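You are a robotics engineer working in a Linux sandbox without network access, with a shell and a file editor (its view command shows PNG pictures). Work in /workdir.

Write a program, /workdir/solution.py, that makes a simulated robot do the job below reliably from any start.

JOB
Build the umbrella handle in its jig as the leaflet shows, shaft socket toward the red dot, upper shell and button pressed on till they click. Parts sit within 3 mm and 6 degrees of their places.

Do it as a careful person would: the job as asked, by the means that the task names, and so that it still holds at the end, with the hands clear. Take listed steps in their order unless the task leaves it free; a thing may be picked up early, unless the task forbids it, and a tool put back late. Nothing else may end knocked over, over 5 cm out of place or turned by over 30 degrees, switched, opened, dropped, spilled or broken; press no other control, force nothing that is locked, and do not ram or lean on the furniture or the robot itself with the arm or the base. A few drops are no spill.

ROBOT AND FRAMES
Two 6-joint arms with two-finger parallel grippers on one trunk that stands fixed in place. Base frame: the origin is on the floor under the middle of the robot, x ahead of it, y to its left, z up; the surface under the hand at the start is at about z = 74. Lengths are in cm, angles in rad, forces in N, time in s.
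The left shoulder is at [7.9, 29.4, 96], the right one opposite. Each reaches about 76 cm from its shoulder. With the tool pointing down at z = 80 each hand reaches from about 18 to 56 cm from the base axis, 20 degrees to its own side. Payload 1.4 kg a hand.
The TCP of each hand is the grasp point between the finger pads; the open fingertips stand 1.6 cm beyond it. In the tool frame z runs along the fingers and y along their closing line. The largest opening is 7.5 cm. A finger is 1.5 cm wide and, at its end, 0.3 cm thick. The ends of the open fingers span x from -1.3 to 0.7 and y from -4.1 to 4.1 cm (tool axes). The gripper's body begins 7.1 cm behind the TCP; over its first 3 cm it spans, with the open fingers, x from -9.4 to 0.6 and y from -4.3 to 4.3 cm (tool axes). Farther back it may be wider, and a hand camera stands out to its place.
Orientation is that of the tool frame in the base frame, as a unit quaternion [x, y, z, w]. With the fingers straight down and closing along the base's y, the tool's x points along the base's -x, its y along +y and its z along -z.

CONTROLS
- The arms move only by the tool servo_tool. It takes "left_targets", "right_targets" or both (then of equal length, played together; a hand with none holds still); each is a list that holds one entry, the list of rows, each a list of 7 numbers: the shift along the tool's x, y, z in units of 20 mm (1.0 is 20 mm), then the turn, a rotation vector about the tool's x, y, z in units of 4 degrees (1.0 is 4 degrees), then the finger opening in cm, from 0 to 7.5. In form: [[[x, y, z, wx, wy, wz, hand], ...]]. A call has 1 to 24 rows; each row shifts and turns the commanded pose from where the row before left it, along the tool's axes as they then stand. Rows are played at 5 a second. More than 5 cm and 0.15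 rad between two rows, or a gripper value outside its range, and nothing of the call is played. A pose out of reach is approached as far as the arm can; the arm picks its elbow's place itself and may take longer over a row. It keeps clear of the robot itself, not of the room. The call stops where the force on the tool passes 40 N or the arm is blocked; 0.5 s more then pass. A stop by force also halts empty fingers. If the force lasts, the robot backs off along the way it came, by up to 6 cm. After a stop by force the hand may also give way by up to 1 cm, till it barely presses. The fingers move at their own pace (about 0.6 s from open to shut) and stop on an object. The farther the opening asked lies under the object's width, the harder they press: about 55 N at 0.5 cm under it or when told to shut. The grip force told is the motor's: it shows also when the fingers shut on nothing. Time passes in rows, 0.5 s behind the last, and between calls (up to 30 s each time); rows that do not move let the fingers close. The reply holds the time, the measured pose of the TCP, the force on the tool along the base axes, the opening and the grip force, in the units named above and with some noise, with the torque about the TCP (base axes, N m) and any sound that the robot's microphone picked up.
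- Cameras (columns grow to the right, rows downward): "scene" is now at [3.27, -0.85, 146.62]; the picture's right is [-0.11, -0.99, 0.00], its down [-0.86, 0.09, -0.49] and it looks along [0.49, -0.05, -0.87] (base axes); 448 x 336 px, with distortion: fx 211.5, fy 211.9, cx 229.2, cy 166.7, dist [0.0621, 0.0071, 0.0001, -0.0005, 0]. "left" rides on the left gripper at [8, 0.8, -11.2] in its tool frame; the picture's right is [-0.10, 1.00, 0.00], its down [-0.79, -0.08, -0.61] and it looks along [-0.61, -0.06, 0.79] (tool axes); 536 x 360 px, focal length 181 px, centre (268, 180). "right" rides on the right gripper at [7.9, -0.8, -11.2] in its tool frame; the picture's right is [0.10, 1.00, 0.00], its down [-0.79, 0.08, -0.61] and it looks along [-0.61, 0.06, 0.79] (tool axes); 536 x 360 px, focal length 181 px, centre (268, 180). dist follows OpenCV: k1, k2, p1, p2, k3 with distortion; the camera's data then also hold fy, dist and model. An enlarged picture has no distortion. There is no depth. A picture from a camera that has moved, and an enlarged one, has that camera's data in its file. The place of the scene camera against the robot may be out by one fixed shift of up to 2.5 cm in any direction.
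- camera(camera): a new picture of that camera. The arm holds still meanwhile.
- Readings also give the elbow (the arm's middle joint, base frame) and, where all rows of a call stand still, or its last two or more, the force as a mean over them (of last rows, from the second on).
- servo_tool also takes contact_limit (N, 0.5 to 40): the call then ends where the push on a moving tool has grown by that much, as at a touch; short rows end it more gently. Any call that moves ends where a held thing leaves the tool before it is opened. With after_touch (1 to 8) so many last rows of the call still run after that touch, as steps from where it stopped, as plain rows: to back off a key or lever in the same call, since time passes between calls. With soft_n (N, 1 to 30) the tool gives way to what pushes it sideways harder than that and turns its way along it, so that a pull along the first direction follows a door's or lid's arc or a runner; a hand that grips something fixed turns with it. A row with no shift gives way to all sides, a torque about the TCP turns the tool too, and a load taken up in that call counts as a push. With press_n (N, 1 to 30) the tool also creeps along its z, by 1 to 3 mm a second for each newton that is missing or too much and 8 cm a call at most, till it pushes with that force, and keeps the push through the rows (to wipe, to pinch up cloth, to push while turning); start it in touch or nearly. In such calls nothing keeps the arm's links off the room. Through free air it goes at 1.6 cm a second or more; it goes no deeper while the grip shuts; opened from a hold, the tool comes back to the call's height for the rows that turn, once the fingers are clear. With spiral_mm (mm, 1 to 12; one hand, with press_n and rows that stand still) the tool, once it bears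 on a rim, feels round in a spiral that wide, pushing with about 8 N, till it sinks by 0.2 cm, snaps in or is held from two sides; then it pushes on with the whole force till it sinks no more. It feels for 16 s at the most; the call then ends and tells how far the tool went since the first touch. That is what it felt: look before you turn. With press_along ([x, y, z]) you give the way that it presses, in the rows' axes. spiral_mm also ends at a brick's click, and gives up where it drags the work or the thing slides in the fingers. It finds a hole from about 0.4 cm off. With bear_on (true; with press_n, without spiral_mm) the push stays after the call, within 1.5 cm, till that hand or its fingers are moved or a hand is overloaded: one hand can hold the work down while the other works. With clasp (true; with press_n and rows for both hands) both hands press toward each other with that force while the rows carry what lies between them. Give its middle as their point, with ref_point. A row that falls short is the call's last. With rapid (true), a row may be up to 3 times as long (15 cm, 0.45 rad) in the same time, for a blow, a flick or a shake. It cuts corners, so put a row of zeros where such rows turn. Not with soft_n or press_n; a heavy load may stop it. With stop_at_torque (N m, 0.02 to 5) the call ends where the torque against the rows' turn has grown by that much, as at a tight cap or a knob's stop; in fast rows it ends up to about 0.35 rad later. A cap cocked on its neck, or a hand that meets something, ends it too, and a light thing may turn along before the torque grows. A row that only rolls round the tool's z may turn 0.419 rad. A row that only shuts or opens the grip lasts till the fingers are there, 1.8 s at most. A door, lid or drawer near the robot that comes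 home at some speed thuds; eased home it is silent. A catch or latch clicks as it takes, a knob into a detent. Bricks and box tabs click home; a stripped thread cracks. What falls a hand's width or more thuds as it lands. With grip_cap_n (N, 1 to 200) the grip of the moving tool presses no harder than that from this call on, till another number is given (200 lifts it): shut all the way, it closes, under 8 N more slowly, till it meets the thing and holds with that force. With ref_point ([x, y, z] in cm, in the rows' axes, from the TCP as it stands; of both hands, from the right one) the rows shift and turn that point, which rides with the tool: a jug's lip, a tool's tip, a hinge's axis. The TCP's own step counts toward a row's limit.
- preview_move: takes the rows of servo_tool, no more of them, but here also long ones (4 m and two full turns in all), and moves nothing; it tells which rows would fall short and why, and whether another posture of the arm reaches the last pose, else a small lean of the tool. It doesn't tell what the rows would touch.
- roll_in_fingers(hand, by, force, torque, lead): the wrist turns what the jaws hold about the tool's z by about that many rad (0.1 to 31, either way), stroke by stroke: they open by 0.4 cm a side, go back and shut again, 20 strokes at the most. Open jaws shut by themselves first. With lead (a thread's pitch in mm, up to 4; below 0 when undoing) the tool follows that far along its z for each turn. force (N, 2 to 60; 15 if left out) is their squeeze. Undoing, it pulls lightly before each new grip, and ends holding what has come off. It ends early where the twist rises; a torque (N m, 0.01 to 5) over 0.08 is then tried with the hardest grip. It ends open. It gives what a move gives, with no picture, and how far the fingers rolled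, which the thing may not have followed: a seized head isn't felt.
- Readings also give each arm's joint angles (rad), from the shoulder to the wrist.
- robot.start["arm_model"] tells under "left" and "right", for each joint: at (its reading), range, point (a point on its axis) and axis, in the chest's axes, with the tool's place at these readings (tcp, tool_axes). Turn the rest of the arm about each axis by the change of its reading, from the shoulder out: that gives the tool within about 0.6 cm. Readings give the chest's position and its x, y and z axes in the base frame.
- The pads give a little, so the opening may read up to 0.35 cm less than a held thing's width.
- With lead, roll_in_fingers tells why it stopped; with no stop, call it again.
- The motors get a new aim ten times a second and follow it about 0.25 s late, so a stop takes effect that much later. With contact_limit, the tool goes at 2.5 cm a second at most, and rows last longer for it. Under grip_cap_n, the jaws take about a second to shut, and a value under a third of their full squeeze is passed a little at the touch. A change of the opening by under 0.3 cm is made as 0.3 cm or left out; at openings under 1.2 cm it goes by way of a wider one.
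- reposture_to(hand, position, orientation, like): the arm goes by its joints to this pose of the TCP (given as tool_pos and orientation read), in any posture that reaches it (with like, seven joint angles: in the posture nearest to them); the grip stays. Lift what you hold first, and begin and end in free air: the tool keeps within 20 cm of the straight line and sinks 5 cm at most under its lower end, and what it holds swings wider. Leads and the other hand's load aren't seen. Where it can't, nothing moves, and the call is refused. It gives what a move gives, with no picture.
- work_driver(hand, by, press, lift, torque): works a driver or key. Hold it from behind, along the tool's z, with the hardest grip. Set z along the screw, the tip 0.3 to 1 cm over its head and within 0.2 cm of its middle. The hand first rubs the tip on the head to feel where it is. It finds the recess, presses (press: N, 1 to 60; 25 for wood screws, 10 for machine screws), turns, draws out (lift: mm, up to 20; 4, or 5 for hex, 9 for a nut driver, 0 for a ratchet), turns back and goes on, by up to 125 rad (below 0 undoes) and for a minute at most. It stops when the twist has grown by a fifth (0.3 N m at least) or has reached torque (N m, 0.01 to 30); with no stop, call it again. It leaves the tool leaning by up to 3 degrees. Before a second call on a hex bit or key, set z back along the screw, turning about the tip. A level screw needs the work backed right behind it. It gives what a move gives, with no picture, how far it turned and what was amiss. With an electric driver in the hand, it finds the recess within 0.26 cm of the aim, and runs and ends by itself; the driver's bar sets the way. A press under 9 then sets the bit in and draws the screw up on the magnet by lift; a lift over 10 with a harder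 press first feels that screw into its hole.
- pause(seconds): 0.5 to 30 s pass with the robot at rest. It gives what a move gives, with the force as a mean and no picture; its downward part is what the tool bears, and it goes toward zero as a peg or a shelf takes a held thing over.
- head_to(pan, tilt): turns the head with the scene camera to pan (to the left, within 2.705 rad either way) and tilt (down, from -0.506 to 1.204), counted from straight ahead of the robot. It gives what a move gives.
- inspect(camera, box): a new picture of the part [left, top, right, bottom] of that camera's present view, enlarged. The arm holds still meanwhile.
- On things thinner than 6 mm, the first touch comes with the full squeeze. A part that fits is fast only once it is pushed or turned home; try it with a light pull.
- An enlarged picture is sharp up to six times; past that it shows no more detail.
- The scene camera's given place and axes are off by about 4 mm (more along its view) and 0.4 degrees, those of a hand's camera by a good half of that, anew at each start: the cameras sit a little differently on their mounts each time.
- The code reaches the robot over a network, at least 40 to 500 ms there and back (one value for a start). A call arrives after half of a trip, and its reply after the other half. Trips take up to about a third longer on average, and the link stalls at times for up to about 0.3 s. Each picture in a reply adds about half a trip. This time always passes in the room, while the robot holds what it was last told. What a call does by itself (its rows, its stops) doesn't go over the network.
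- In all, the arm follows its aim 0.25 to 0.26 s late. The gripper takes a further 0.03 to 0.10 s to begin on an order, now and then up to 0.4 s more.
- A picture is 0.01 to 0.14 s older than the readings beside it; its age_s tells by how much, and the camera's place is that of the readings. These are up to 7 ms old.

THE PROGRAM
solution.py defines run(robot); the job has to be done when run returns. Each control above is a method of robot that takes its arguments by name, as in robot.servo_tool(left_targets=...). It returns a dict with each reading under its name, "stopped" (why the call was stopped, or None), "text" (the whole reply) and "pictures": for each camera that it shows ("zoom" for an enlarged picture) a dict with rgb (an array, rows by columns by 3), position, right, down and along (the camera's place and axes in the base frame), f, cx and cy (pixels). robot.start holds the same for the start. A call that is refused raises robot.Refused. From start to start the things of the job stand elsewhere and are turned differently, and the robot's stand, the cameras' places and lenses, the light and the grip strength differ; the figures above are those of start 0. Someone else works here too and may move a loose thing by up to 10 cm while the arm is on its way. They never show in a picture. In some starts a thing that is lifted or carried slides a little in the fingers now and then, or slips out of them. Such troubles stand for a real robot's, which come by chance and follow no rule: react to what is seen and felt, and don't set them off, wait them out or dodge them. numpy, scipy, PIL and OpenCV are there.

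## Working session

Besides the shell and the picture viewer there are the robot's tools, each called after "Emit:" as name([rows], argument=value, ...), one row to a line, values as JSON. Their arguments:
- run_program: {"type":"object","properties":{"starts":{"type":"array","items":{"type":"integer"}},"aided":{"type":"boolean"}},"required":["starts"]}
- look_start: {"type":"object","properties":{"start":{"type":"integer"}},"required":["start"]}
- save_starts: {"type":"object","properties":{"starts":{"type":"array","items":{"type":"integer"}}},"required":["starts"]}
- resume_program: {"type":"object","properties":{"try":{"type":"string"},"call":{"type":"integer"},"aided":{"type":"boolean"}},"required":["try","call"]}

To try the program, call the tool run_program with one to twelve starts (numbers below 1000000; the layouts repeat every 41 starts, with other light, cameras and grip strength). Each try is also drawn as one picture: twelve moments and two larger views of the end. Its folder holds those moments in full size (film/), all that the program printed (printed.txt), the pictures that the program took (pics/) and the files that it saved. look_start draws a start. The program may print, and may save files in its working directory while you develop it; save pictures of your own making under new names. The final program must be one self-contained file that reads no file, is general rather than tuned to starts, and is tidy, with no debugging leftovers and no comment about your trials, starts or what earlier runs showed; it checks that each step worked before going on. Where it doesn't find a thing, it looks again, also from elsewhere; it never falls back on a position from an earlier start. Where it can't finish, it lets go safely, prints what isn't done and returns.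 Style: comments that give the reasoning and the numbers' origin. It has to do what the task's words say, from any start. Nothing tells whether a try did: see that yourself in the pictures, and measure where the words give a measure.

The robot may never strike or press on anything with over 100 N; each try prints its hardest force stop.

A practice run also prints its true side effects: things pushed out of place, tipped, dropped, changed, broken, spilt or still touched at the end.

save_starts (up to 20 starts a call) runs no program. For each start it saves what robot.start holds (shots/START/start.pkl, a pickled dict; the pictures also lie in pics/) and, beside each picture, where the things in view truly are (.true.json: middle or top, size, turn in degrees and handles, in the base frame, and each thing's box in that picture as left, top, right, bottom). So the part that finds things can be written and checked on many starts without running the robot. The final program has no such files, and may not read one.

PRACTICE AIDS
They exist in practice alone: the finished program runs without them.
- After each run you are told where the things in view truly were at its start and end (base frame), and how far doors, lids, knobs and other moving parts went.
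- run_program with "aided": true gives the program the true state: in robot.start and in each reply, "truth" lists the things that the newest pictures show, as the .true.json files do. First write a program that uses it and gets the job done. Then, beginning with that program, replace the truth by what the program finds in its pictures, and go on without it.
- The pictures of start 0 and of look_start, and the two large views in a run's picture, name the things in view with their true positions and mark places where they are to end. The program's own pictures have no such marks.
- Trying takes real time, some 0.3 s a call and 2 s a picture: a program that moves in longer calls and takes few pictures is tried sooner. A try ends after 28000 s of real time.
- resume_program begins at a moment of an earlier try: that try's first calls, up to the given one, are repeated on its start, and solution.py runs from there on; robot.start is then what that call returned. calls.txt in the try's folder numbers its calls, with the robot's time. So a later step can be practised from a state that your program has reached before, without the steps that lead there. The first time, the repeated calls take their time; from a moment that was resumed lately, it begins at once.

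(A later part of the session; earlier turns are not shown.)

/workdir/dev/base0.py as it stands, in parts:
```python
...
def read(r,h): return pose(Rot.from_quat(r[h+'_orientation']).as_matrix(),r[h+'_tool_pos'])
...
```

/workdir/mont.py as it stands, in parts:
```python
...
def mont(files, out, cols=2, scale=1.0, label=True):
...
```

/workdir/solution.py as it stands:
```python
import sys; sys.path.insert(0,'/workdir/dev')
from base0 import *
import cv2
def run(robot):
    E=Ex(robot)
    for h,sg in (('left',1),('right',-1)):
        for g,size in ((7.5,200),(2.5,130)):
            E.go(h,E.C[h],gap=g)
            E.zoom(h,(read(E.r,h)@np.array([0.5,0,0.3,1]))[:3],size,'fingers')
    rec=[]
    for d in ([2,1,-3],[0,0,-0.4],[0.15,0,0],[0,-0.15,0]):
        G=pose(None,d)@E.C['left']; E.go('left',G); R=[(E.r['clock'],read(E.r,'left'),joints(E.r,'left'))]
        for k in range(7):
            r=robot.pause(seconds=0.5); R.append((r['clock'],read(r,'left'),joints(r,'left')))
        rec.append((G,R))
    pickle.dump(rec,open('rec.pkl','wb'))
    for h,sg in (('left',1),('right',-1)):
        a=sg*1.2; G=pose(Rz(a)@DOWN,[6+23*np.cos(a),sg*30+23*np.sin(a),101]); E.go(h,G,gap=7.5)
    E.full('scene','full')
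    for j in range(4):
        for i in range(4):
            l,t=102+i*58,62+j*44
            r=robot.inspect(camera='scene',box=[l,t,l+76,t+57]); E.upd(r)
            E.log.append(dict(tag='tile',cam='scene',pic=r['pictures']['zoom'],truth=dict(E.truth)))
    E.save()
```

Emit:
run_program(starts=[1,3,4,6,9,13,14,17,21,32,37,38], aided=true)

```text
start 1: the program crashed; ended at 0 s after 0 calls; force stops 0; side effects: none; picture: runs/008_start1/film.png
truly, at the start (base frame, cm): blue lower shell middle [39.1, -4.7, 75.2], turned 174.0 degrees; cream shaft socket middle [38.0, 8.9, 75.0], turned 22.0 degrees; white catch middle [44.3, -17.9, 74.5], turned 17.0 degrees; yellow lock block middle [52.4, -12.6, 74.8], turned -56.0 degrees; black strap eye middle [31.4, 6.6, 74.5], turned 139.0 degrees; blue upper shell middle [54.1, -21.6, 75.0], turned 130.0 degrees; red button middle [66.2, -19.0, 74.6], turned 34.0 degrees; blue parts box middle [66.5, -33.9, 76.0], turned -41.0 degrees; leaflet middle [66.4, 12.4, 87.3], turned -43.0 degrees; yellow parts box middle [73.5, -26.9, 76.0], turned -48.0 degrees
truly, at the end (base frame, cm): blue lower shell middle [39.1, -4.7, 75.2], turned 174.0 degrees; cream shaft socket middle [38.0, 8.9, 75.0], turned 22.0 degrees; white catch middle [44.3, -17.9, 74.5], turned 17.0 degrees; yellow lock block middle [52.4, -12.6, 74.8], turned -56.0 degrees; black strap eye middle [31.4, 6.6, 74.5], turned 139.0 degrees; blue upper shell middle [54.1, -21.6, 75.0], turned 130.0 degrees; red button middle [66.2, -19.0, 74.6], turned 34.0 degrees; blue parts box middle [66.5, -33.9, 76.0], turned -41.0 degrees; leaflet middle [66.4, 12.4, 87.3], turned -43.0 degrees; yellow parts box middle [73.5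, -26.9, 76.0], turned -48.0 degrees
Traceback (most recent call last):
  File "solution.py", line 5, in run
    E=Ex(robot)
      ^^
NameError: name 'Ex' is not defined

start 3: the program crashed; ended at 0 s after 0 calls; force stops 0; side effects: none; picture: runs/008_start3/film.png
truly, at the start (base frame, cm): blue lower shell middle [33.1, 6.1, 75.2], turned 151.0 degrees; cream shaft socket middle [46.1, -0.8, 75.0], turned -135.0 degrees; white catch middle [47.2, -12.8, 74.5], turned 72.0 degrees; yellow lock block middle [35.5, 23.0, 74.8], turned 150.0 degrees; black strap eye middle [44.9, 24.3, 74.5], turned 150.0 degrees; blue upper shell middle [52.5, -7.5, 75.0], turned -88.0 degrees; red button middle [64.6, -2.4, 74.6], turned 125.0 degrees; leaflet middle [65.3, 22.7, 87.3], turned -47.0 degrees
truly, at the end (base frame, cm): blue lower shell middle [33.1, 6.1, 75.2], turned 151.0 degrees; cream shaft socket middle [46.1, -0.8, 75.0], turned -135.0 degrees; white catch middle [47.2, -12.8, 74.5], turned 72.0 degrees; yellow lock block middle [35.5, 23.0, 74.8], turned 150.0 degrees; black strap eye middle [44.9, 24.3, 74.5], turned 150.0 degrees; blue upper shell middle [52.5, -7.5, 75.0], turned -88.0 degrees; red button middle [64.6, -2.4, 74.6], turned 125.0 degrees; leaflet middle [65.3, 22.7, 87.3], turned -47.0 degrees
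Traceback (most recent call last):
  File "solution.py", line 5, in run
    E=Ex(robot)
      ^^
NameError: name 'Ex' is not defined

start 4: the program crashed; ended at 0 s after 0 calls; force stops 0; side effects: none; picture: runs/008_start4/film.png
truly, at the start (base frame, cm): blue lower shell middle [42.7, 8.5, 75.2], turned 90.0 degrees; cream shaft socket middle [46.9, -10.6, 75.0], turned 147.0 degrees; white catch middle [58.4, -14.0, 74.5], turned -139.0 degrees; yellow lock block middle [46.2, -16.8, 74.8], turned -122.0 degrees; black strap eye middle [47.4, -28.2, 74.5], turned 48.0 degrees; blue upper shell middle [39.3, -2.7, 75.0], turned -62.0 degrees; red button middle [40.1, -17.3, 74.6], turned 120.0 degrees; leaflet middle [65.0, 9.7, 87.3], turned -47.0 degrees
truly, at the end (base frame, cm): blue lower shell middle [42.7, 8.5, 75.2], turned 90.0 degrees; cream shaft socket middle [46.9, -10.6, 75.0], turned 147.0 degrees; white catch middle [58.4, -14.0, 74.5], turned -139.0 degrees; yellow lock block middle [46.2, -16.8, 74.8], turned -122.0 degrees; black strap eye middle [47.4, -28.2, 74.5], turned 48.0 degrees; blue upper shell middle [39.3, -2.7, 75.0], turned -62.0 degrees; red button middle [40.1, -17.3, 74.6], turned 120.0 degrees; leaflet middle [65.0, 9.7, 87.3], turned -47.0 degrees
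Traceback (most recent call last):
  File "solution.py", line 5, in run
    E=Ex(robot)
      ^^
NameError: name 'Ex' is not defined

start 6: the program crashed; ended at 0 s after 0 calls; force stops 0; side effects: none; picture: runs/008_start6/film.png
truly, at the start (base frame, cm): blue lower shell middle [48.2, 19.2, 75.2], turned -168.0 degrees; cream shaft socket middle [29.7, 23.6, 75.0], turned 55.0 degrees; white catch middle [21.6, -11.8, 74.5], turned 51.0 degrees; yellow lock block middle [34.0, 13.2, 74.8], turned -83.0 degrees; black strap eye middle [42.5, -8.7, 74.5], turned -35.0 degrees; blue upper shell middle [34.7, 4.6, 75.0], turned -76.0 degrees; red button middle [29.4, -5.2, 74.6], turned -159.0 degrees; blue parts box middle [28.0, -31.0, 76.0], turned -86.0 degrees; yellow parts box middle [38.0, -31.0, 76.0], turned -93.0 degrees; green parts box middle [48.0, -31.0, 76.0], turned -88.0 degrees; leaflet middle [65.6, 0.2, 87.3], turned -90.0 degrees
truly, at the end (base frame, cm): blue lower shell middle [48.2, 19.2, 75.2], turned -168.0 degrees; cream shaft socket middle [29.7, 23.6, 75.0], turned 55.0 degrees; white catch middle [21.6, -11.8, 74.5], turned 51.0 degrees; yellow lock block middle [34.0, 13.2, 74.8], turned -83.0 degrees; black strap eye middle [42.5, -8.7, 74.5], turned -35.0 degrees; blue upper shell middle [34.7, 4.6, 75.0], turned -76.0 degrees; red button middle [29.4, -5.2, 74.6], turned -159.0 degrees; blue parts box middle [28.0, -31.0, 76.0], turned -86.0 degrees; yellow parts box middle [38.0, -31.0, 76.0], turned -93.0 degrees; green parts box middle [48.0, -31.0, 76.0], turned -88.0 degrees; leaflet middle [65.6, 0.2, 87.3], turned -90.0 degrees
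Traceback (most recent call last):
  File "solution.py", line 5, in run
    E=Ex(robot)
      ^^
NameError: name 'Ex' is not defined

start 9: the program crashed; ended at 0 s after 0 calls; force stops 0; side effects: none; picture: runs/008_start9/film.png
truly, at the start (base frame, cm): blue lower shell middle [42.3, 16.9, 75.2], turned -101.0 degrees; cream shaft socket middle [57.7, 6.9, 75.0], turned 144.0 degrees; steel spring middle [40.8, -5.5, 74.4], turned 44.0 degrees; white catch middle [49.8, -4.5, 74.5], turned -46.0 degrees; yellow lock block middle [47.6, -16.9, 74.8], turned 169.0 degrees; black strap eye middle [33.8, -4.2, 74.5], turned -94.0 degrees; blue upper shell middle [63.2, -12.3, 75.0], turned 109.0 degrees; red button middle [42.8, -2.5, 74.6], turned 105.0 degrees; leaflet middle [70.5, 15.1, 87.3], turned -43.0 degrees
truly, at the end (base frame, cm): blue lower shell middle [42.3, 16.9, 75.2], turned -101.0 degrees; cream shaft socket middle [57.7, 6.9, 75.0], turned 144.0 degrees; steel spring middle [40.8, -5.5, 74.4], turned 44.0 degrees; white catch middle [49.8, -4.5, 74.5], turned -46.0 degrees; yellow lock block middle [47.6, -16.9, 74.8], turned 169.0 degrees; black strap eye middle [33.8, -4.2, 74.5], turned -94.0 degrees; blue upper shell middle [63.2, -12.3, 75.0], turned 109.0 degrees; red button middle [42.8, -2.5, 74.6], turned 105.0 degrees; leaflet middle [70.5, 15.1, 87.3], turned -43.0 degrees
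Traceback (most recent call last):
  File "solution.py", line 5, in run
    E=Ex(robot)
      ^^
NameError: name 'Ex' is not defined

start 13: the program crashed; ended at 0 s after 0 calls; force stops 0; side effects: none; picture: runs/008_start13/film.png
truly, at the start (base frame, cm): blue lower shell middle [37.6, 5.6, 75.2], turned -137.0 degrees; cream shaft socket middle [41.5, -3.8, 75.0], turned -132.0 degrees; steel spring middle [30.8, 7.4, 74.4], turned 125.0 degrees; white catch middle [59.9, 6.4, 74.5], turned -152.0 degrees; yellow lock block middle [58.6, -2.3, 74.8], turned -161.0 degrees; black strap eye middle [57.2, -12.0, 74.5], turned -149.0 degrees; blue upper shell middle [50.4, 2.7, 75.0], turned -22.0 degrees; red button middle [29.1, 19.5, 74.6], turned 120.0 degrees; leaflet middle [66.2, 25.1, 87.3], turned -52.0 degrees
truly, at the end (base frame, cm): blue lower shell middle [37.6, 5.6, 75.2], turned -137.0 degrees; cream shaft socket middle [41.5, -3.8, 75.0], turned -132.0 degrees; steel spring middle [30.8, 7.4, 74.4], turned 125.0 degrees; white catch middle [59.9, 6.4, 74.5], turned -152.0 degrees; yellow lock block middle [58.6, -2.3, 74.8], turned -161.0 degrees; black strap eye middle [57.2, -12.0, 74.5], turned -149.0 degrees; blue upper shell middle [50.4, 2.7, 75.0], turned -22.0 degrees; red button middle [29.1, 19.5, 74.6], turned 120.0 degrees; leaflet middle [66.2, 25.1, 87.3], turned -52.0 degrees
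Traceback (most recent call last):
  File "solution.py", line 5, in run
    E=Ex(robot)
      ^^
NameError: name 'Ex' is not defined

start 14: the program crashed; ended at 0 s after 0 calls; force stops 0; side effects: none; picture: runs/008_start14/film.png
truly, at the start (base frame, cm): blue lower shell middle [36.2, 13.9, 75.2], turned -11.0 degrees; cream shaft socket middle [58.9, 18.3, 75.0], turned -103.0 degrees; steel spring middle [27.5, -12.6, 74.4], turned 27.0 degrees; white catch middle [32.9, 1.6, 74.5], turned -77.0 degrees; yellow lock block middle [51.0, 13.2, 74.8], turned 154.0 degrees; black strap eye middle [38.3, -22.9, 74.5], turned -34.0 degrees; blue upper shell middle [53.1, -14.3, 75.0], turned -110.0 degrees; red button middle [45.4, -12.7, 74.6], turned 167.0 degrees; blue parts box middle [33.0, -36.0, 76.0], turned -86.0 degrees; yellow parts box middle [43.0, -36.0, 76.0], turned -93.0 degrees; green parts box middle [53.0, -36.0, 76.0], turned -88.0 degrees; leaflet middle [68.0, -6.2, 87.3], turned -90.0 degrees
truly, at the end (base frame, cm): blue lower shell middle [36.2, 13.9, 75.2], turned -11.0 degrees; cream shaft socket middle [58.9, 18.3, 75.0], turned -103.0 degrees; steel spring middle [27.5, -12.6, 74.4], turned 27.0 degrees; white catch middle [32.9, 1.6, 74.5], turned -77.0 degrees; yellow lock block middle [51.0, 13.2, 74.8], turned 154.0 degrees; black strap eye middle [38.3, -22.9, 74.5], turned -34.0 degrees; blue upper shell middle [53.1, -14.3, 75.0], turned -110.0 degrees; red button middle [45.4, -12.7, 74.6], turned 167.0 degrees; blue parts box middle [33.0, -36.0, 76.0], turned -86.0 degrees; yellow parts box middle [43.0, -36.0, 76.0], turned -93.0 degrees; green parts box middle [53.0, -36.0, 76.0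], turned -88.0 degrees; leaflet middle [68.0, -6.2, 87.3], turned -90.0 degrees
Traceback (most recent call last):
  File "solution.py", line 5, in run
    E=Ex(robot)
      ^^
NameError: name 'Ex' is not defined

start 17: the program crashed; ended at 0 s after 0 calls; force stops 0; side effects: none; picture: runs/008_start17/film.png
truly, at the start (base frame, cm): blue lower shell middle [35.3, 20.6, 75.2], turned -28.0 degrees; cream shaft socket middle [55.7, 9.9, 75.0], turned 129.0 degrees; white catch middle [55.0, 0.3, 74.5], turned -105.0 degrees; yellow lock block middle [70.1, 4.8, 74.8], turned -153.0 degrees; black strap eye middle [39.3, 8.3, 74.5], turned -171.0 degrees; blue upper shell middle [28.8, 12.5, 75.0], turned 106.0 degrees; red button middle [46.5, 3.8, 74.6], turned 113.0 degrees; leaflet middle [62.4, 34.2, 87.3], turned -43.0 degrees; blue parts box middle [62.9, -16.3, 76.0], turned -41.0 degrees
truly, at the end (base frame, cm): blue lower shell middle [35.3, 20.6, 75.2], turned -28.0 degrees; cream shaft socket middle [55.7, 9.9, 75.0], turned 129.0 degrees; white catch middle [55.0, 0.3, 74.5], turned -105.0 degrees; yellow lock block middle [70.1, 4.8, 74.8], turned -153.0 degrees; black strap eye middle [39.3, 8.3, 74.5], turned -171.0 degrees; blue upper shell middle [28.8, 12.5, 75.0], turned 106.0 degrees; red button middle [46.5, 3.8, 74.6], turned 113.0 degrees; leaflet middle [62.4, 34.2, 87.3], turned -43.0 degrees; blue parts box middle [62.9, -16.3, 76.0], turned -41.0 degrees
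Traceback (most recent call last):
  File "solution.py", line 5, in run
    E=Ex(robot)
      ^^
NameError: name 'Ex' is not defined

start 21: the program crashed; ended at 0 s after 0 calls; force stops 0; side effects: none; picture: runs/008_start21/film.png
truly, at the start (base frame, cm): blue lower shell middle [54.8, -2.4, 75.2], turned -18.0 degrees; cream shaft socket middle [37.7, -3.4, 75.0], turned -130.0 degrees; white catch middle [59.7, 2.7, 74.5], turned 48.0 degrees; yellow lock block middle [30.1, 23.3, 74.8], turned -32.0 degrees; black strap eye middle [55.2, 9.5, 74.5], turned -131.0 degrees; blue upper shell middle [37.7, 4.4, 75.0], turned -138.0 degrees; red button middle [24.9, 12.4, 74.6], turned -48.0 degrees; leaflet middle [63.5, 21.7, 87.3], turned -41.0 degrees; blue parts box middle [59.4, -26.9, 76.0], turned -41.0 degrees
truly, at the end (base frame, cm): blue lower shell middle [54.8, -2.4, 75.2], turned -18.0 degrees; cream shaft socket middle [37.7, -3.4, 75.0], turned -130.0 degrees; white catch middle [59.7, 2.7, 74.5], turned 48.0 degrees; yellow lock block middle [30.1, 23.3, 74.8], turned -32.0 degrees; black strap eye middle [55.2, 9.5, 74.5], turned -131.0 degrees; blue upper shell middle [37.7, 4.4, 75.0], turned -138.0 degrees; red button middle [24.9, 12.4, 74.6], turned -48.0 degrees; leaflet middle [63.5, 21.7, 87.3], turned -41.0 degrees; blue parts box middle [59.4, -26.9, 76.0], turned -41.0 degrees
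Traceback (most recent call last):
  File "solution.py", line 5, in run
    E=Ex(robot)
      ^^
NameError: name 'Ex' is not defined

start 32: the program crashed; ended at 0 s after 0 calls; force stops 0; side effects: none; picture: runs/008_start32/film.png
truly, at the start (base frame, cm): blue lower shell middle [39.8, 28.2, 75.2], turned -123.0 degrees; cream shaft socket middle [53.4, 16.1, 75.0], turned -36.0 degrees; steel spring middle [44.2, -2.2, 74.4], turned 82.0 degrees; white catch middle [40.8, -8.2, 74.5], turned -79.0 degrees; yellow lock block middle [54.8, -16.6, 74.8], turned 53.0 degrees; black strap eye middle [37.7, 11.7, 74.5], turned 53.0 degrees; blue upper shell middle [68.3, -7.5, 75.0], turned -63.0 degrees; red button middle [56.0, -1.3, 74.6], turned 27.0 degrees; leaflet middle [69.0, 24.9, 87.3], turned -46.0 degrees; blue parts box middle [66.5, -26.9, 76.0], turned -41.0 degrees
truly, at the end (base frame, cm): blue lower shell middle [39.8, 28.2, 75.2], turned -123.0 degrees; cream shaft socket middle [53.4, 16.1, 75.0], turned -36.0 degrees; steel spring middle [44.2, -2.2, 74.4], turned 82.0 degrees; white catch middle [40.8, -8.2, 74.5], turned -79.0 degrees; yellow lock block middle [54.8, -16.6, 74.8], turned 53.0 degrees; black strap eye middle [37.7, 11.7, 74.5], turned 53.0 degrees; blue upper shell middle [68.3, -7.5, 75.0], turned -63.0 degrees; red button middle [56.0, -1.3, 74.6], turned 27.0 degrees; leaflet middle [69.0, 24.9, 87.3], turned -46.0 degrees; blue parts box middle [66.5, -26.9, 76.0], turned -41.0 degrees
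Traceback (most recent call last):
  File "solution.py", line 5, in run
    E=Ex(robot)
      ^^
NameError: name 'Ex' is not defined

start 37: the program crashed; ended at 0 s after 0 calls; force stops 0; side effects: none; picture: runs/008_start37/film.png
truly, at the start (base frame, cm): blue lower shell middle [47.4, 18.9, 75.2], turned -115.0 degrees; cream shaft socket middle [74.8, -8.4, 75.0], turned -30.0 degrees; steel spring middle [30.3, 9.2, 74.4], turned -80.0 degrees; white catch middle [43.6, 6.4, 74.5], turned -3.0 degrees; yellow lock block middle [36.2, 11.9, 74.8], turned -133.0 degrees; black strap eye middle [56.4, -17.6, 74.5], turned -125.0 degrees; blue upper shell middle [59.6, -7.8, 75.0], turned -177.0 degrees; red button middle [37.1, 16.5, 74.6], turned -136.0 degrees; leaflet middle [75.2, 23.9, 87.3], turned -47.0 degrees
truly, at the end (base frame, cm): blue lower shell middle [47.4, 18.9, 75.2], turned -115.0 degrees; cream shaft socket middle [74.8, -8.4, 75.0], turned -30.0 degrees; steel spring middle [30.3, 9.2, 74.4], turned -80.0 degrees; white catch middle [43.6, 6.4, 74.5], turned -3.0 degrees; yellow lock block middle [36.2, 11.9, 74.8], turned -133.0 degrees; black strap eye middle [56.4, -17.6, 74.5], turned -125.0 degrees; blue upper shell middle [59.6, -7.8, 75.0], turned -177.0 degrees; red button middle [37.1, 16.5, 74.6], turned -136.0 degrees; leaflet middle [75.2, 23.9, 87.3], turned -47.0 degrees
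Traceback (most recent call last):
  File "solution.py", line 5, in run
    E=Ex(robot)
      ^^
NameError: name 'Ex' is not defined

start 38: the program crashed; ended at 0 s after 0 calls; force stops 0; side effects: none; picture: runs/008_start38/film.png
truly, at the start (base frame, cm): blue lower shell middle [51.2, -13.5, 75.2], turned 137.0 degrees; cream shaft socket middle [31.4, -43.5, 75.0], turned 24.0 degrees; steel spring middle [30.7, -12.2, 74.4], turned 123.0 degrees; white catch middle [37.9, -33.4, 74.5], turned 62.0 degrees; yellow lock block middle [59.3, -50.1, 74.8], turned -62.0 degrees; black strap eye middle [38.5, -26.5, 74.5], turned 2.0 degrees; blue upper shell middle [39.5, -45.7, 75.0], turned -96.0 degrees; red button middle [32.5, -32.4, 74.6], turned -173.0 degrees; blue parts box middle [33.0, -66.0, 76.0], turned -86.0 degrees; yellow parts box middle [43.0, -66.0, 76.0], turned -93.0 degrees; green parts box middle [53.0, -66.0, 76.0], turned -88.0 degrees; leaflet middle [72.4, -28.5, 87.3], turned -90.0 degrees
truly, at the end (base frame, cm): blue lower shell middle [51.2, -13.5, 75.2], turned 137.0 degrees; cream shaft socket middle [31.4, -43.5, 75.0], turned 24.0 degrees; steel spring middle [30.7, -12.2, 74.4], turned 123.0 degrees; white catch middle [37.9, -33.4, 74.5], turned 62.0 degrees; yellow lock block middle [59.3, -50.1, 74.8], turned -62.0 degrees; black strap eye middle [38.5, -26.5, 74.5], turned 2.0 degrees; blue upper shell middle [39.5, -45.7, 75.0], turned -96.0 degrees; red button middle [32.5, -32.4, 74.6], turned -173.0 degrees; blue parts box middle [33.0, -66.0, 76.0], turned -86.0 degrees; yellow parts box middle [43.0, -66.0, 76.0], turned -93.0 degrees; green parts box middle [53.0, -66.0,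 76.0], turned -88.0 degrees; leaflet middle [72.4, -28.5, 87.3], turned -90.0 degrees
Traceback (most recent call last):
  File "solution.py", line 5, in run
    E=Ex(robot)
      ^^
NameError: name 'Ex' is not defined
```

```bash
cd /workdir; rm -rf runs/008_*; sed -i "s/^import cv2$/exec(open('\/workdir\/dev\/explore.py').read())/" solution.py; head -4 solution.py
```

```text
import sys; sys.path.insert(0,'/workdir/dev')
from base0 import *
exec(open('/workdir/dev/explore.py').read())
def run(robot):
```

Emit:
run_program(starts=[1], aided=true)

```text
start 1: the program ran to its end; ended at 55 s after 59 calls; force stops 0; side effects: none; picture: runs/009_start1/film.png
truly, at the start (base frame, cm): blue lower shell middle [39.1, -4.7, 75.2], turned 174.0 degrees; cream shaft socket middle [38.0, 8.9, 75.0], turned 22.0 degrees; white catch middle [44.3, -17.9, 74.5], turned 17.0 degrees; yellow lock block middle [52.4, -12.6, 74.8], turned -56.0 degrees; black strap eye middle [31.4, 6.6, 74.5], turned 139.0 degrees; blue upper shell middle [54.1, -21.6, 75.0], turned 130.0 degrees; red button middle [66.2, -19.0, 74.6], turned 34.0 degrees; blue parts box middle [66.5, -33.9, 76.0], turned -41.0 degrees; leaflet middle [66.4, 12.4, 87.3], turned -43.0 degrees; yellow parts box middle [73.5, -26.9, 76.0], turned -48.0 degrees
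truly, at the end (base frame, cm): blue lower shell middle [39.1, -4.7, 75.2], turned 174.0 degrees; cream shaft socket middle [38.0, 8.9, 75.0], turned 22.0 degrees; white catch middle [44.3, -17.9, 74.5], turned 17.0 degrees; yellow lock block middle [52.4, -12.6, 74.8], turned -56.0 degrees; black strap eye middle [31.4, 6.6, 74.5], turned 139.0 degrees; blue upper shell middle [54.1, -21.6, 75.0], turned 130.0 degrees
```

```bash
cd /workdir/dev; rm -f ../tmp/a.png; cat > f5.py <<'E'
from lib import *
rec=pickle.load(open('../runs/009_start1/rec.pkl','rb'))
for G,R in rec:
    print(np.array([np.r_[t,(T[:3,3]-G[:3,3])*10,(q-R[0][2])*1000] for t,T,q in R]).round(1)[[0,1,2,3,5,7]])
D=pickle.load(open('../runs/009_start1/log.pkl','rb')); L=D['log']
print([l['pic']['f'] for l in L]); print(L[-1]['truth'].keys())
mont([np.ascontiguousarray(l['pic']['rgb'][:,:,::-1]) for l in L if l['tag']=='tile'],'/workdir/tmp/a.png',4,0.8)
E
python f5.py
```

```text
[[ 6.5 -0.2 -0.5  2.4  0.   0.   0.   0.   0.   0. ]
 [ 7.7 -0.5 -0.3  1.4  0.   2.   6.  -2.   0.   0. ]
 [ 8.9 -0.5 -0.2  1.4  0.   2.   6.  -2.   0.   0. ]
 [10.1 -0.5 -0.2  1.3  0.   2.   6.  -2.   0.   0. ]
 [12.4 -0.5 -0.1  1.3  0.   2.   6.  -2.   0.   0. ]
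 [14.8 -0.5 -0.1  1.2  0.   2.   6.  -4.   0.   0. ]]
[[15.8  0.1 -0.5  1.8  0.   0.   0.   0.   0.   0. ]
 [17.   0.1 -0.4  1.8  0.   0.   0.   0.   0.  -2. ]
 [18.2  0.1 -0.4  1.8  0.   0.   0.   0.   0.  -2. ]
 [19.4  0.1 -0.3  1.7  0.   0.   0.   0.   0.  -2. ]
 [21.9  0.  -0.3  1.7  0.   0.   0.   0.   0.  -2. ]
 [24.3  0.  -0.2  1.6  0.   0.   0.   0.   0.  -2. ]]
[[25.2 -1.4  0.1  1.3  0.   0.   0.   0.   0.   0. ]
 [26.4 -1.2  0.3  1.3  0.   0.   0.   0.   0.   0. ]
 [27.6 -1.2  0.3  1.3  0.   0.   0.   0.   0.   0. ]
 [29.  -1.2  0.3  1.3  0.   0.   0.   0.   0.   0. ]
 [31.4 -1.1  0.4  1.4 -2.   0.   0.   2.   0.   0. ]
 [33.8 -1.1  0.4  1.3 -2.   0.   0.   0.   0.   0. ]]
[[34.7 -1.   1.4  0.2  0.   0.   0.   0.   0.   0. ]
 [35.9 -0.9  1.4  0.3 -1.   0.   0.   0.   0.  -2. ]
 [37.1 -0.9  1.4  0.3 -1.   0.  -1.   0.   0.  -2. ]
 [38.3 -0.9  1.4  0.3 -1.   0.  -1.   0.   0.  -2. ]
 [40.7 -0.8  1.3  0.3 -1.   0.  -1.   0.   0.  -2. ]
 [43.1 -0.8  1.3  0.4 -1.   0.  -1.   0.   0.  -2. ]]
[482.0, 745.3, 484.5, 745.3, 203.6, 1208.2, 1213.4, 1209.7, 1208.2, 1201.5, 1198.2, 1198.2, 1199.8, 1198.2, 1193.2, 1193.2, 1198.2, 1203.2, 1204.9, 1204.9, 1201.5]
dict_keys(['blue lower shell', 'cream shaft socket', 'white catch', 'yellow lock block', 'black strap eye', 'blue upper shell', 'red button', 'blue parts box', 'leaflet', 'yellow parts box', 'steel spring'])
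```

View /workdir/tmp/a.png

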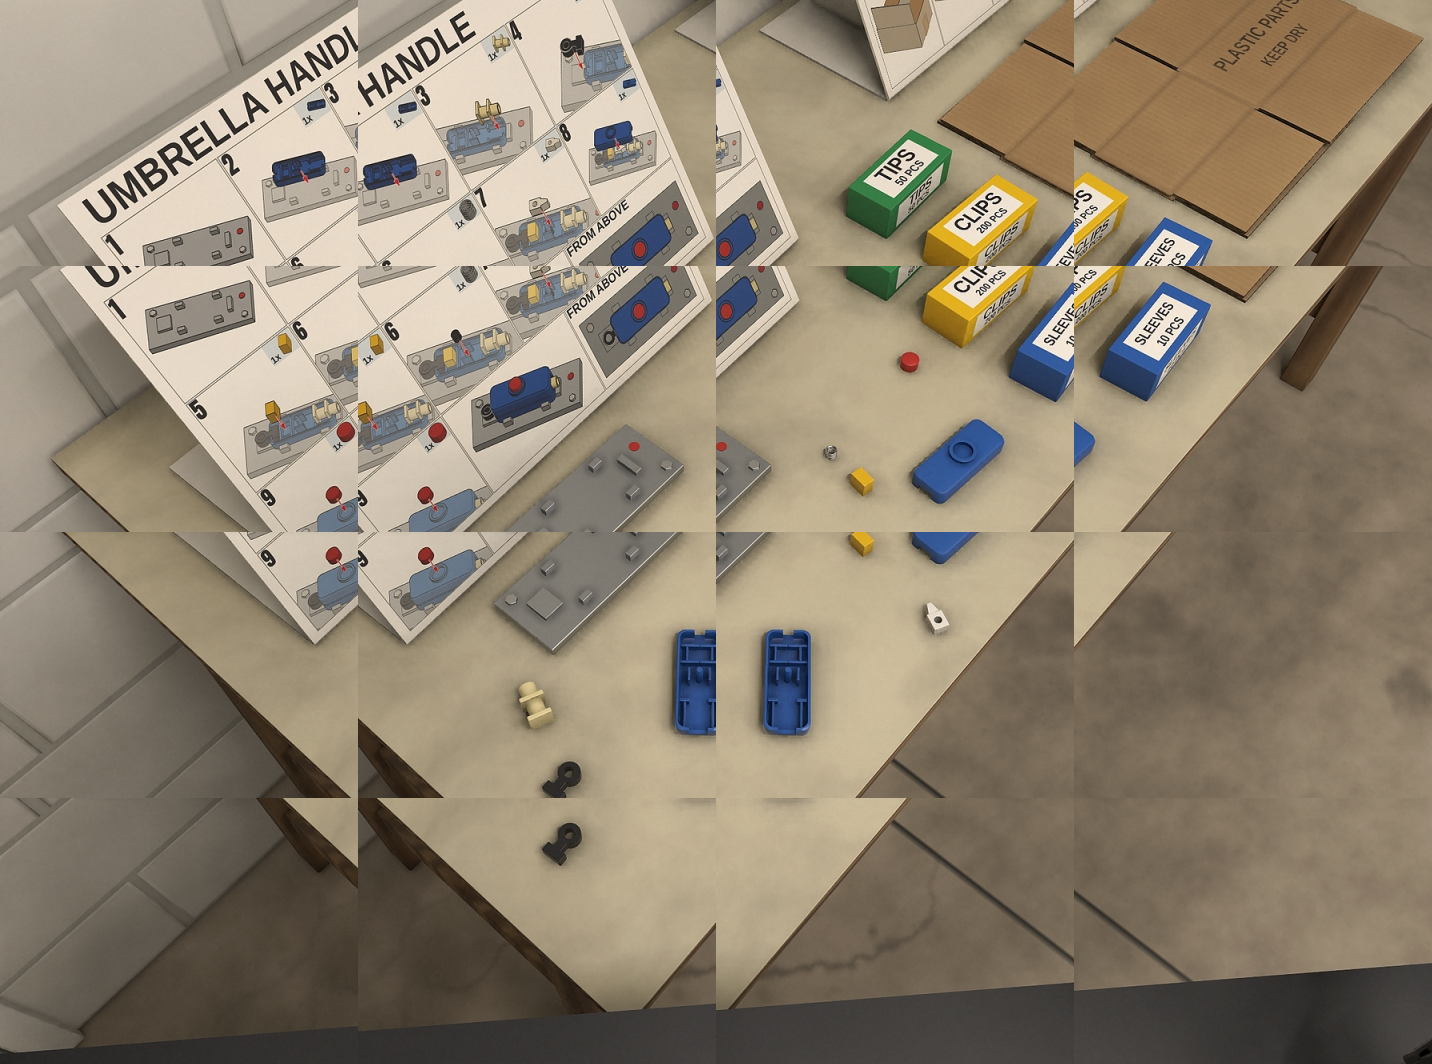

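```bash
cd /workdir; python - <<'E'
s=open('solution.py').read()
a=s.index("    rec=[]"); b=s.index("    for h,sg in (('left',1),('right',-1)):\n        a=")
s=s[:a]+s[b:]
open('solution.py','w').write(s); compile(s,'x','exec'); print(s)
E
```

```text
import sys; sys.path.insert(0,'/workdir/dev')
from base0 import *
exec(open('/workdir/dev/explore.py').read())
def run(robot):
    E=Ex(robot)
    for h,sg in (('left',1),('right',-1)):
        for g,size in ((7.5,200),(2.5,130)):
            E.go(h,E.C[h],gap=g)
            E.zoom(h,(read(E.r,h)@np.array([0.5,0,0.3,1]))[:3],size,'fingers')
    for h,sg in (('left',1),('right',-1)):
        a=sg*1.2; G=pose(Rz(a)@DOWN,[6+23*np.cos(a),sg*30+23*np.sin(a),101]); E.go(h,G,gap=7.5)
    E.full('scene','full')
    for j in range(4):
        for i in range(4):
            l,t=102+i*58,62+j*44
            r=robot.inspect(camera='scene',box=[l,t,l+76,t+57]); E.upd(r)
            E.log.append(dict(tag='tile',cam='scene',pic=r['pictures']['zoom'],truth=dict(E.truth)))
    E.save()
```

Emit:
run_program(starts=[4,6,9,14,17,21,32,37,38], aided=true)

```text
start 4: the program ran to its end; ended at 13 s after 27 calls; force stops 0; side effects: none; picture: runs/010_start4/film.png
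truly, at the start (base frame, cm): blue lower shell middle [42.7, 8.5, 75.2], turned 90.0 degrees; cream shaft socket middle [46.9, -10.6, 75.0], turned 147.0 degrees; white catch middle [58.4, -14.0, 74.5], turned -139.0 degrees; yellow lock block middle [46.2, -16.8, 74.8], turned -122.0 degrees; black strap eye middle [47.4, -28.2, 74.5], turned 48.0 degrees; blue upper shell middle [39.3, -2.7, 75.0], turned -62.0 degrees; red button middle [40.1, -17.3, 74.6], turned 120.0 degrees; leaflet middle [65.0, 9.7, 87.3], turned -47.0 degrees
truly, at the end (base frame, cm): blue lower shell middle [42.7, 8.5, 75.2], turned 90.0 degrees; cream shaft socket middle [46.9, -10.6, 75.0], turned 147.0 degrees; white catch middle [58.4, -14.0, 74.5], turned -139.0 degrees; yellow lock block middle [46.2, -16.8, 74.8], turned -122.0 degrees; black strap eye middle [47.4, -28.2, 74.5], turned 48.0 degrees; blue upper shell middle [39.3, -2.7, 75.0], turned -62.0 degrees; red button middle [40.1, -17.3, 74.6], turned 120.0 degrees

start 6: the program ran to its end; ended at 13 s after 27 calls; force stops 0; side effects: none; picture: runs/010_start6/film.png
truly, at the start (base frame, cm): blue lower shell middle [48.2, 19.2, 75.2], turned -168.0 degrees; cream shaft socket middle [29.7, 23.6, 75.0], turned 55.0 degrees; white catch middle [21.6, -11.8, 74.5], turned 51.0 degrees; yellow lock block middle [34.0, 13.2, 74.8], turned -83.0 degrees; black strap eye middle [42.5, -8.7, 74.5], turned -35.0 degrees; blue upper shell middle [34.7, 4.6, 75.0], turned -76.0 degrees; red button middle [29.4, -5.2, 74.6], turned -159.0 degrees; blue parts box middle [28.0, -31.0, 76.0], turned -86.0 degrees; yellow parts box middle [38.0, -31.0, 76.0], turned -93.0 degrees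; green parts box middle [48.0, -31.0, 76.0], turned -88.0 degrees; leaflet middle [65.6, 0.2, 87.3], turned -90.0 degrees
truly, at the end (base frame, cm): blue lower shell middle [48.2, 19.2, 75.2], turned -168.0 degrees; cream shaft socket middle [29.7, 23.6, 75.0], turned 55.0 degrees; white catch middle [21.6, -11.8, 74.5], turned 51.0 degrees; yellow lock block middle [34.0, 13.2, 74.8], turned -83.0 degrees; black strap eye middle [42.5, -8.7, 74.5], turned -35.0 degrees; blue upper shell middle [34.7, 4.6, 75.0], turned -76.0 degrees; red button middle [29.4, -5.2, 74.6], turned -159.0 degrees; small brown carton left bottom flap middle [29.0, -51.5, 74.9], turned to 0.0 degrees (shut 90.0, open 0.0); small brown carton front bottom flap middle [28.6, -55.0, 74.2], turned to 0.0 degrees (shut 90.0, open 0.0); small brown carton back bottom flap middle [28.6, -72.0, 75.2], turned to 0.0 degrees (shut 90.0, open 0.0); small brown carton left wall middle [38.0, -51.5, 74.9], turned to 2.0 degrees (shut 90.0, open 0.0); blue parts box middle [28.0, -31.0, 76.0], turned -86.0 degrees; small brown carton middle [38.0, -55.0, 74.2], turned -90.0 degrees; small brown carton back wall middle [38.0, -72.0, 75.2], turned to 178.0 degrees (shut 90.0, open 0.0); yellow parts box middle [38.0, -31.0, 76.0], turned -93.0 degrees; small brown carton left top flap middle [47.0, -51.5, 74.9], turned to 0.0 degrees (shut 90.0, open 0.0)
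truly, parts that move: small brown carton left bottom flap turns from 90 (shut) to 0 (open) degrees: 0 at the start, 0 to 0 on the way, 0 at the end; small brown carton front bottom flap turns from 90 (shut) to 0 (open) degrees: 0 at the start, 0 to 0 on the way, 0 at the end; small brown carton back bottom flap turns from 90 (shut) to 0 (open) degrees: 0 at the start, 0 to 0 on the way, 0 at the end; small brown carton left wall turns from 90 (shut) to 0 (open) degrees: 2 at the start, 2 to 2 on the way, 2 at the end; small brown carton back wall turns from 90 (shut) to 0 (open) degrees: 178 at the start, 178 to 178 on the way, 178 at the end; small brown carton left top flap turns from 90 (shut) to 0 (open) degrees: 0 at the start, 0 to 0 on the way, 0 at the end

start 9: the program ran to its end; ended at 12 s after 27 calls; force stops 0; side effects: none; picture: runs/010_start9/film.png
truly, at the start (base frame, cm): blue lower shell middle [42.3, 16.9, 75.2], turned -101.0 degrees; cream shaft socket middle [57.7, 6.9, 75.0], turned 144.0 degrees; steel spring middle [40.8, -5.5, 74.4], turned 44.0 degrees; white catch middle [49.8, -4.5, 74.5], turned -46.0 degrees; yellow lock block middle [47.6, -16.9, 74.8], turned 169.0 degrees; black strap eye middle [33.8, -4.2, 74.5], turned -94.0 degrees; blue upper shell middle [63.2, -12.3, 75.0], turned 109.0 degrees; red button middle [42.8, -2.5, 74.6], turned 105.0 degrees; leaflet middle [70.5, 15.1, 87.3], turned -43.0 degrees
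truly, at the end (base frame, cm): blue lower shell middle [42.3, 16.9, 75.2], turned -101.0 degrees; cream shaft socket middle [57.7, 6.9, 75.0], turned 144.0 degrees; steel spring middle [40.8, -5.5, 74.4], turned 44.0 degrees; yellow lock block middle [47.6, -16.9, 74.8], turned 169.0 degrees; black strap eye middle [33.8, -4.2, 74.5], turned -94.0 degrees; blue upper shell middle [63.2, -12.3, 75.0], turned 109.0 degrees; red button middle [42.8, -2.5, 74.6], turned 105.0 degrees

start 14: the program ran to its end; ended at 16 s after 27 calls; force stops 0; side effects: none; picture: runs/010_start14/film.png
truly, at the start (base frame, cm): blue lower shell middle [36.2, 13.9, 75.2], turned -11.0 degrees; cream shaft socket middle [58.9, 18.3, 75.0], turned -103.0 degrees; steel spring middle [27.5, -12.6, 74.4], turned 27.0 degrees; white catch middle [32.9, 1.6, 74.5], turned -77.0 degrees; yellow lock block middle [51.0, 13.2, 74.8], turned 154.0 degrees; black strap eye middle [38.3, -22.9, 74.5], turned -34.0 degrees; blue upper shell middle [53.1, -14.3, 75.0], turned -110.0 degrees; red button middle [45.4, -12.7, 74.6], turned 167.0 degrees; blue parts box middle [33.0, -36.0, 76.0], turned -86.0 degrees; yellow parts box middle [43.0, -36.0, 76.0], turned -93.0 degrees; green parts box middle [53.0, -36.0, 76.0], turned -88.0 degrees; leaflet middle [68.0, -6.2, 87.3], turned -90.0 degrees
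truly, at the end (base frame, cm): blue lower shell middle [36.2, 13.9, 75.2], turned -11.0 degrees; cream shaft socket middle [58.9, 18.3, 75.0], turned -103.0 degrees; steel spring middle [27.5, -12.6, 74.4], turned 27.0 degrees; white catch middle [32.9, 1.6, 74.5], turned -77.0 degrees; yellow lock block middle [51.0, 13.2, 74.8], turned 154.0 degrees; black strap eye middle [38.3, -22.9, 74.5], turned -34.0 degrees; blue upper shell middle [53.1, -14.3, 75.0], turned -110.0 degrees; red button middle [45.4, -12.7, 74.6], turned 167.0 degrees; small brown carton left bottom flap middle [34.0, -56.5, 74.9], turned to 0.0 degrees (shut 90.0, open 0.0); small brown carton front bottom flap middle [33.6, -60.0, 74.2], turned to 0.0 degrees (shut 90.0, open 0.0); blue parts box middle [33.0, -36.0, 76.0], turned -86.0 degrees; small brown carton left wall middle [43.0, -56.5, 74.9], turned to 2.0 degrees (shut 90.0, open 0.0); small brown carton middle [43.0, -60.0, 74.2], turned -90.0 degrees; yellow parts box middle [43.0, -36.0, 76.0], turned -93.0 degrees; small brown carton back bottom flap middle [33.6, -77.0, 75.2], turned to 0.0 degrees (shut 90.0, open 0.0)
truly, parts that move: small brown carton left bottom flap turns from 90 (shut) to 0 (open) degrees: 0 at the start, 0 to 0 on the way, 0 at the end; small brown carton front bottom flap turns from 90 (shut) to 0 (open) degrees: 0 at the start, 0 to 0 on the way, 0 at the end; small brown carton left wall turns from 90 (shut) to 0 (open) degrees: 2 at the start, 2 to 2 on the way, 2 at the end; small brown carton back bottom flap turns from 90 (shut) to 0 (open) degrees: 0 at the start, 0 to 0 on the way, 0 at the end

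start 17: the program ran to its end; ended at 19 s after 27 calls; force stops 0; side effects: none; picture: runs/010_start17/film.png
truly, at the start (base frame, cm): blue lower shell middle [35.3, 20.6, 75.2], turned -28.0 degrees; cream shaft socket middle [55.7, 9.9, 75.0], turned 129.0 degrees; white catch middle [55.0, 0.3, 74.5], turned -105.0 degrees; yellow lock block middle [70.1, 4.8, 74.8], turned -153.0 degrees; black strap eye middle [39.3, 8.3, 74.5], turned -171.0 degrees; blue upper shell middle [28.8, 12.5, 75.0], turned 106.0 degrees; red button middle [46.5, 3.8, 74.6], turned 113.0 degrees; leaflet middle [62.4, 34.2, 87.3], turned -43.0 degrees; blue parts box middle [62.9, -16.3, 76.0], turned -41.0 degrees
truly, at the end (base frame, cm): blue lower shell middle [35.3, 20.6, 75.2], turned -28.0 degrees; cream shaft socket middle [55.7, 9.9, 75.0], turned 129.0 degrees; white catch middle [55.0, 0.3, 74.5], turned -105.0 degrees; black strap eye middle [39.3, 8.3, 74.5], turned -171.0 degrees; blue upper shell middle [28.8, 12.5, 75.0], turned 106.0 degrees; red button middle [46.5, 3.8, 74.6], turned 113.0 degrees

start 21: the program ran to its end; ended at 11 s after 27 calls; force stops 0; side effects: none; picture: runs/010_start21/film.png
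truly, at the start (base frame, cm): blue lower shell middle [54.8, -2.4, 75.2], turned -18.0 degrees; cream shaft socket middle [37.7, -3.4, 75.0], turned -130.0 degrees; white catch middle [59.7, 2.7, 74.5], turned 48.0 degrees; yellow lock block middle [30.1, 23.3, 74.8], turned -32.0 degrees; black strap eye middle [55.2, 9.5, 74.5], turned -131.0 degrees; blue upper shell middle [37.7, 4.4, 75.0], turned -138.0 degrees; red button middle [24.9, 12.4, 74.6], turned -48.0 degrees; leaflet middle [63.5, 21.7, 87.3], turned -41.0 degrees; blue parts box middle [59.4, -26.9, 76.0], turned -41.0 degrees
truly, at the end (base frame, cm): blue lower shell middle [54.8, -2.4, 75.2], turned -18.0 degrees; cream shaft socket middle [37.7, -3.4, 75.0], turned -130.0 degrees; white catch middle [59.7, 2.7, 74.5], turned 48.0 degrees; yellow lock block middle [30.1, 23.3, 74.8], turned -32.0 degrees; black strap eye middle [55.2, 9.5, 74.5], turned -131.0 degrees; blue upper shell middle [37.7, 4.4, 75.0], turned -138.0 degrees; red button middle [24.9, 12.4, 74.6], turned -48.0 degrees

start 32: the program ran to its end; ended at 31 s after 27 calls; force stops 0; side effects: none; picture: runs/010_start32/film.png
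truly, at the start (base frame, cm): blue lower shell middle [39.8, 28.2, 75.2], turned -123.0 degrees; cream shaft socket middle [53.4, 16.1, 75.0], turned -36.0 degrees; steel spring middle [44.2, -2.2, 74.4], turned 82.0 degrees; white catch middle [40.8, -8.2, 74.5], turned -79.0 degrees; yellow lock block middle [54.8, -16.6, 74.8], turned 53.0 degrees; black strap eye middle [37.7, 11.7, 74.5], turned 53.0 degrees; blue upper shell middle [68.3, -7.5, 75.0], turned -63.0 degrees; red button middle [56.0, -1.3, 74.6], turned 27.0 degrees; leaflet middle [69.0, 24.9, 87.3], turned -46.0 degrees; blue parts box middle [66.5, -26.9, 76.0], turned -41.0 degrees
truly, at the end (base frame, cm): blue lower shell middle [39.8, 28.2, 75.2], turned -123.0 degrees; cream shaft socket middle [53.4, 16.1, 75.0], turned -36.0 degrees; steel spring middle [44.2, -2.2, 74.4], turned 82.0 degrees; white catch middle [40.8, -8.2, 74.5], turned -79.0 degrees; yellow lock block middle [54.8, -16.6, 74.8], turned 53.0 degrees; black strap eye middle [37.7, 11.7, 74.5], turned 53.0 degrees; blue upper shell middle [68.3, -7.5, 75.0], turned -63.0 degrees

start 37: the program ran to its end; ended at 17 s after 27 calls; force stops 0; side effects: none; picture: runs/010_start37/film.png
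truly, at the start (base frame, cm): blue lower shell middle [47.4, 18.9, 75.2], turned -115.0 degrees; cream shaft socket middle [74.8, -8.4, 75.0], turned -30.0 degrees; steel spring middle [30.3, 9.2, 74.4], turned -80.0 degrees; white catch middle [43.6, 6.4, 74.5], turned -3.0 degrees; yellow lock block middle [36.2, 11.9, 74.8], turned -133.0 degrees; black strap eye middle [56.4, -17.6, 74.5], turned -125.0 degrees; blue upper shell middle [59.6, -7.8, 75.0], turned -177.0 degrees; red button middle [37.1, 16.5, 74.6], turned -136.0 degrees; leaflet middle [75.2, 23.9, 87.3], turned -47.0 degrees
truly, at the end (base frame, cm): blue lower shell middle [47.4, 18.9, 75.2], turned -115.0 degrees; cream shaft socket middle [74.8, -8.4, 75.0], turned -30.0 degrees; steel spring middle [30.3, 9.2, 74.4], turned -80.0 degrees; white catch middle [43.6, 6.4, 74.5], turned -3.0 degrees; yellow lock block middle [36.2, 11.9, 74.8], turned -133.0 degrees; black strap eye middle [56.4, -17.6, 74.5], turned -125.0 degrees; blue upper shell middle [59.6, -7.8, 75.0], turned -177.0 degrees; red button middle [37.1, 16.5, 74.6], turned -136.0 degrees

start 38: the program ran to its end; ended at 13 s after 27 calls; force stops 0; side effects: none; picture: runs/010_start38/film.png
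truly, at the start (base frame, cm): blue lower shell middle [51.2, -13.5, 75.2], turned 137.0 degrees; cream shaft socket middle [31.4, -43.5, 75.0], turned 24.0 degrees; steel spring middle [30.7, -12.2, 74.4], turned 123.0 degrees; white catch middle [37.9, -33.4, 74.5], turned 62.0 degrees; yellow lock block middle [59.3, -50.1, 74.8], turned -62.0 degrees; black strap eye middle [38.5, -26.5, 74.5], turned 2.0 degrees; blue upper shell middle [39.5, -45.7, 75.0], turned -96.0 degrees; red button middle [32.5, -32.4, 74.6], turned -173.0 degrees; blue parts box middle [33.0, -66.0, 76.0], turned -86.0 degrees; yellow parts box middle [43.0, -66.0, 76.0], turned -93.0 degrees; green parts box middle [53.0, -66.0, 76.0], turned -88.0 degrees; leaflet middle [72.4, -28.5, 87.3], turned -90.0 degrees
truly, at the end (base frame, cm): blue lower shell middle [51.2, -13.5, 75.2], turned 137.0 degrees; cream shaft socket middle [31.4, -43.5, 75.0], turned 24.0 degrees; steel spring middle [30.7, -12.2, 74.4], turned 123.0 degrees; white catch middle [37.9, -33.4, 74.5], turned 62.0 degrees; yellow lock block middle [59.3, -50.1, 74.8], turned -62.0 degrees; black strap eye middle [38.5, -26.5, 74.5], turned 2.0 degrees; blue upper shell middle [39.5, -45.7, 75.0], turned -96.0 degrees; red button middle [32.5, -32.4, 74.6], turned -173.0 degrees; blue parts box middle [33.0, -66.0, 76.0], turned -86.0 degrees; yellow parts box middle [43.0, -66.0, 76.0], turned -93.0 degrees
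```

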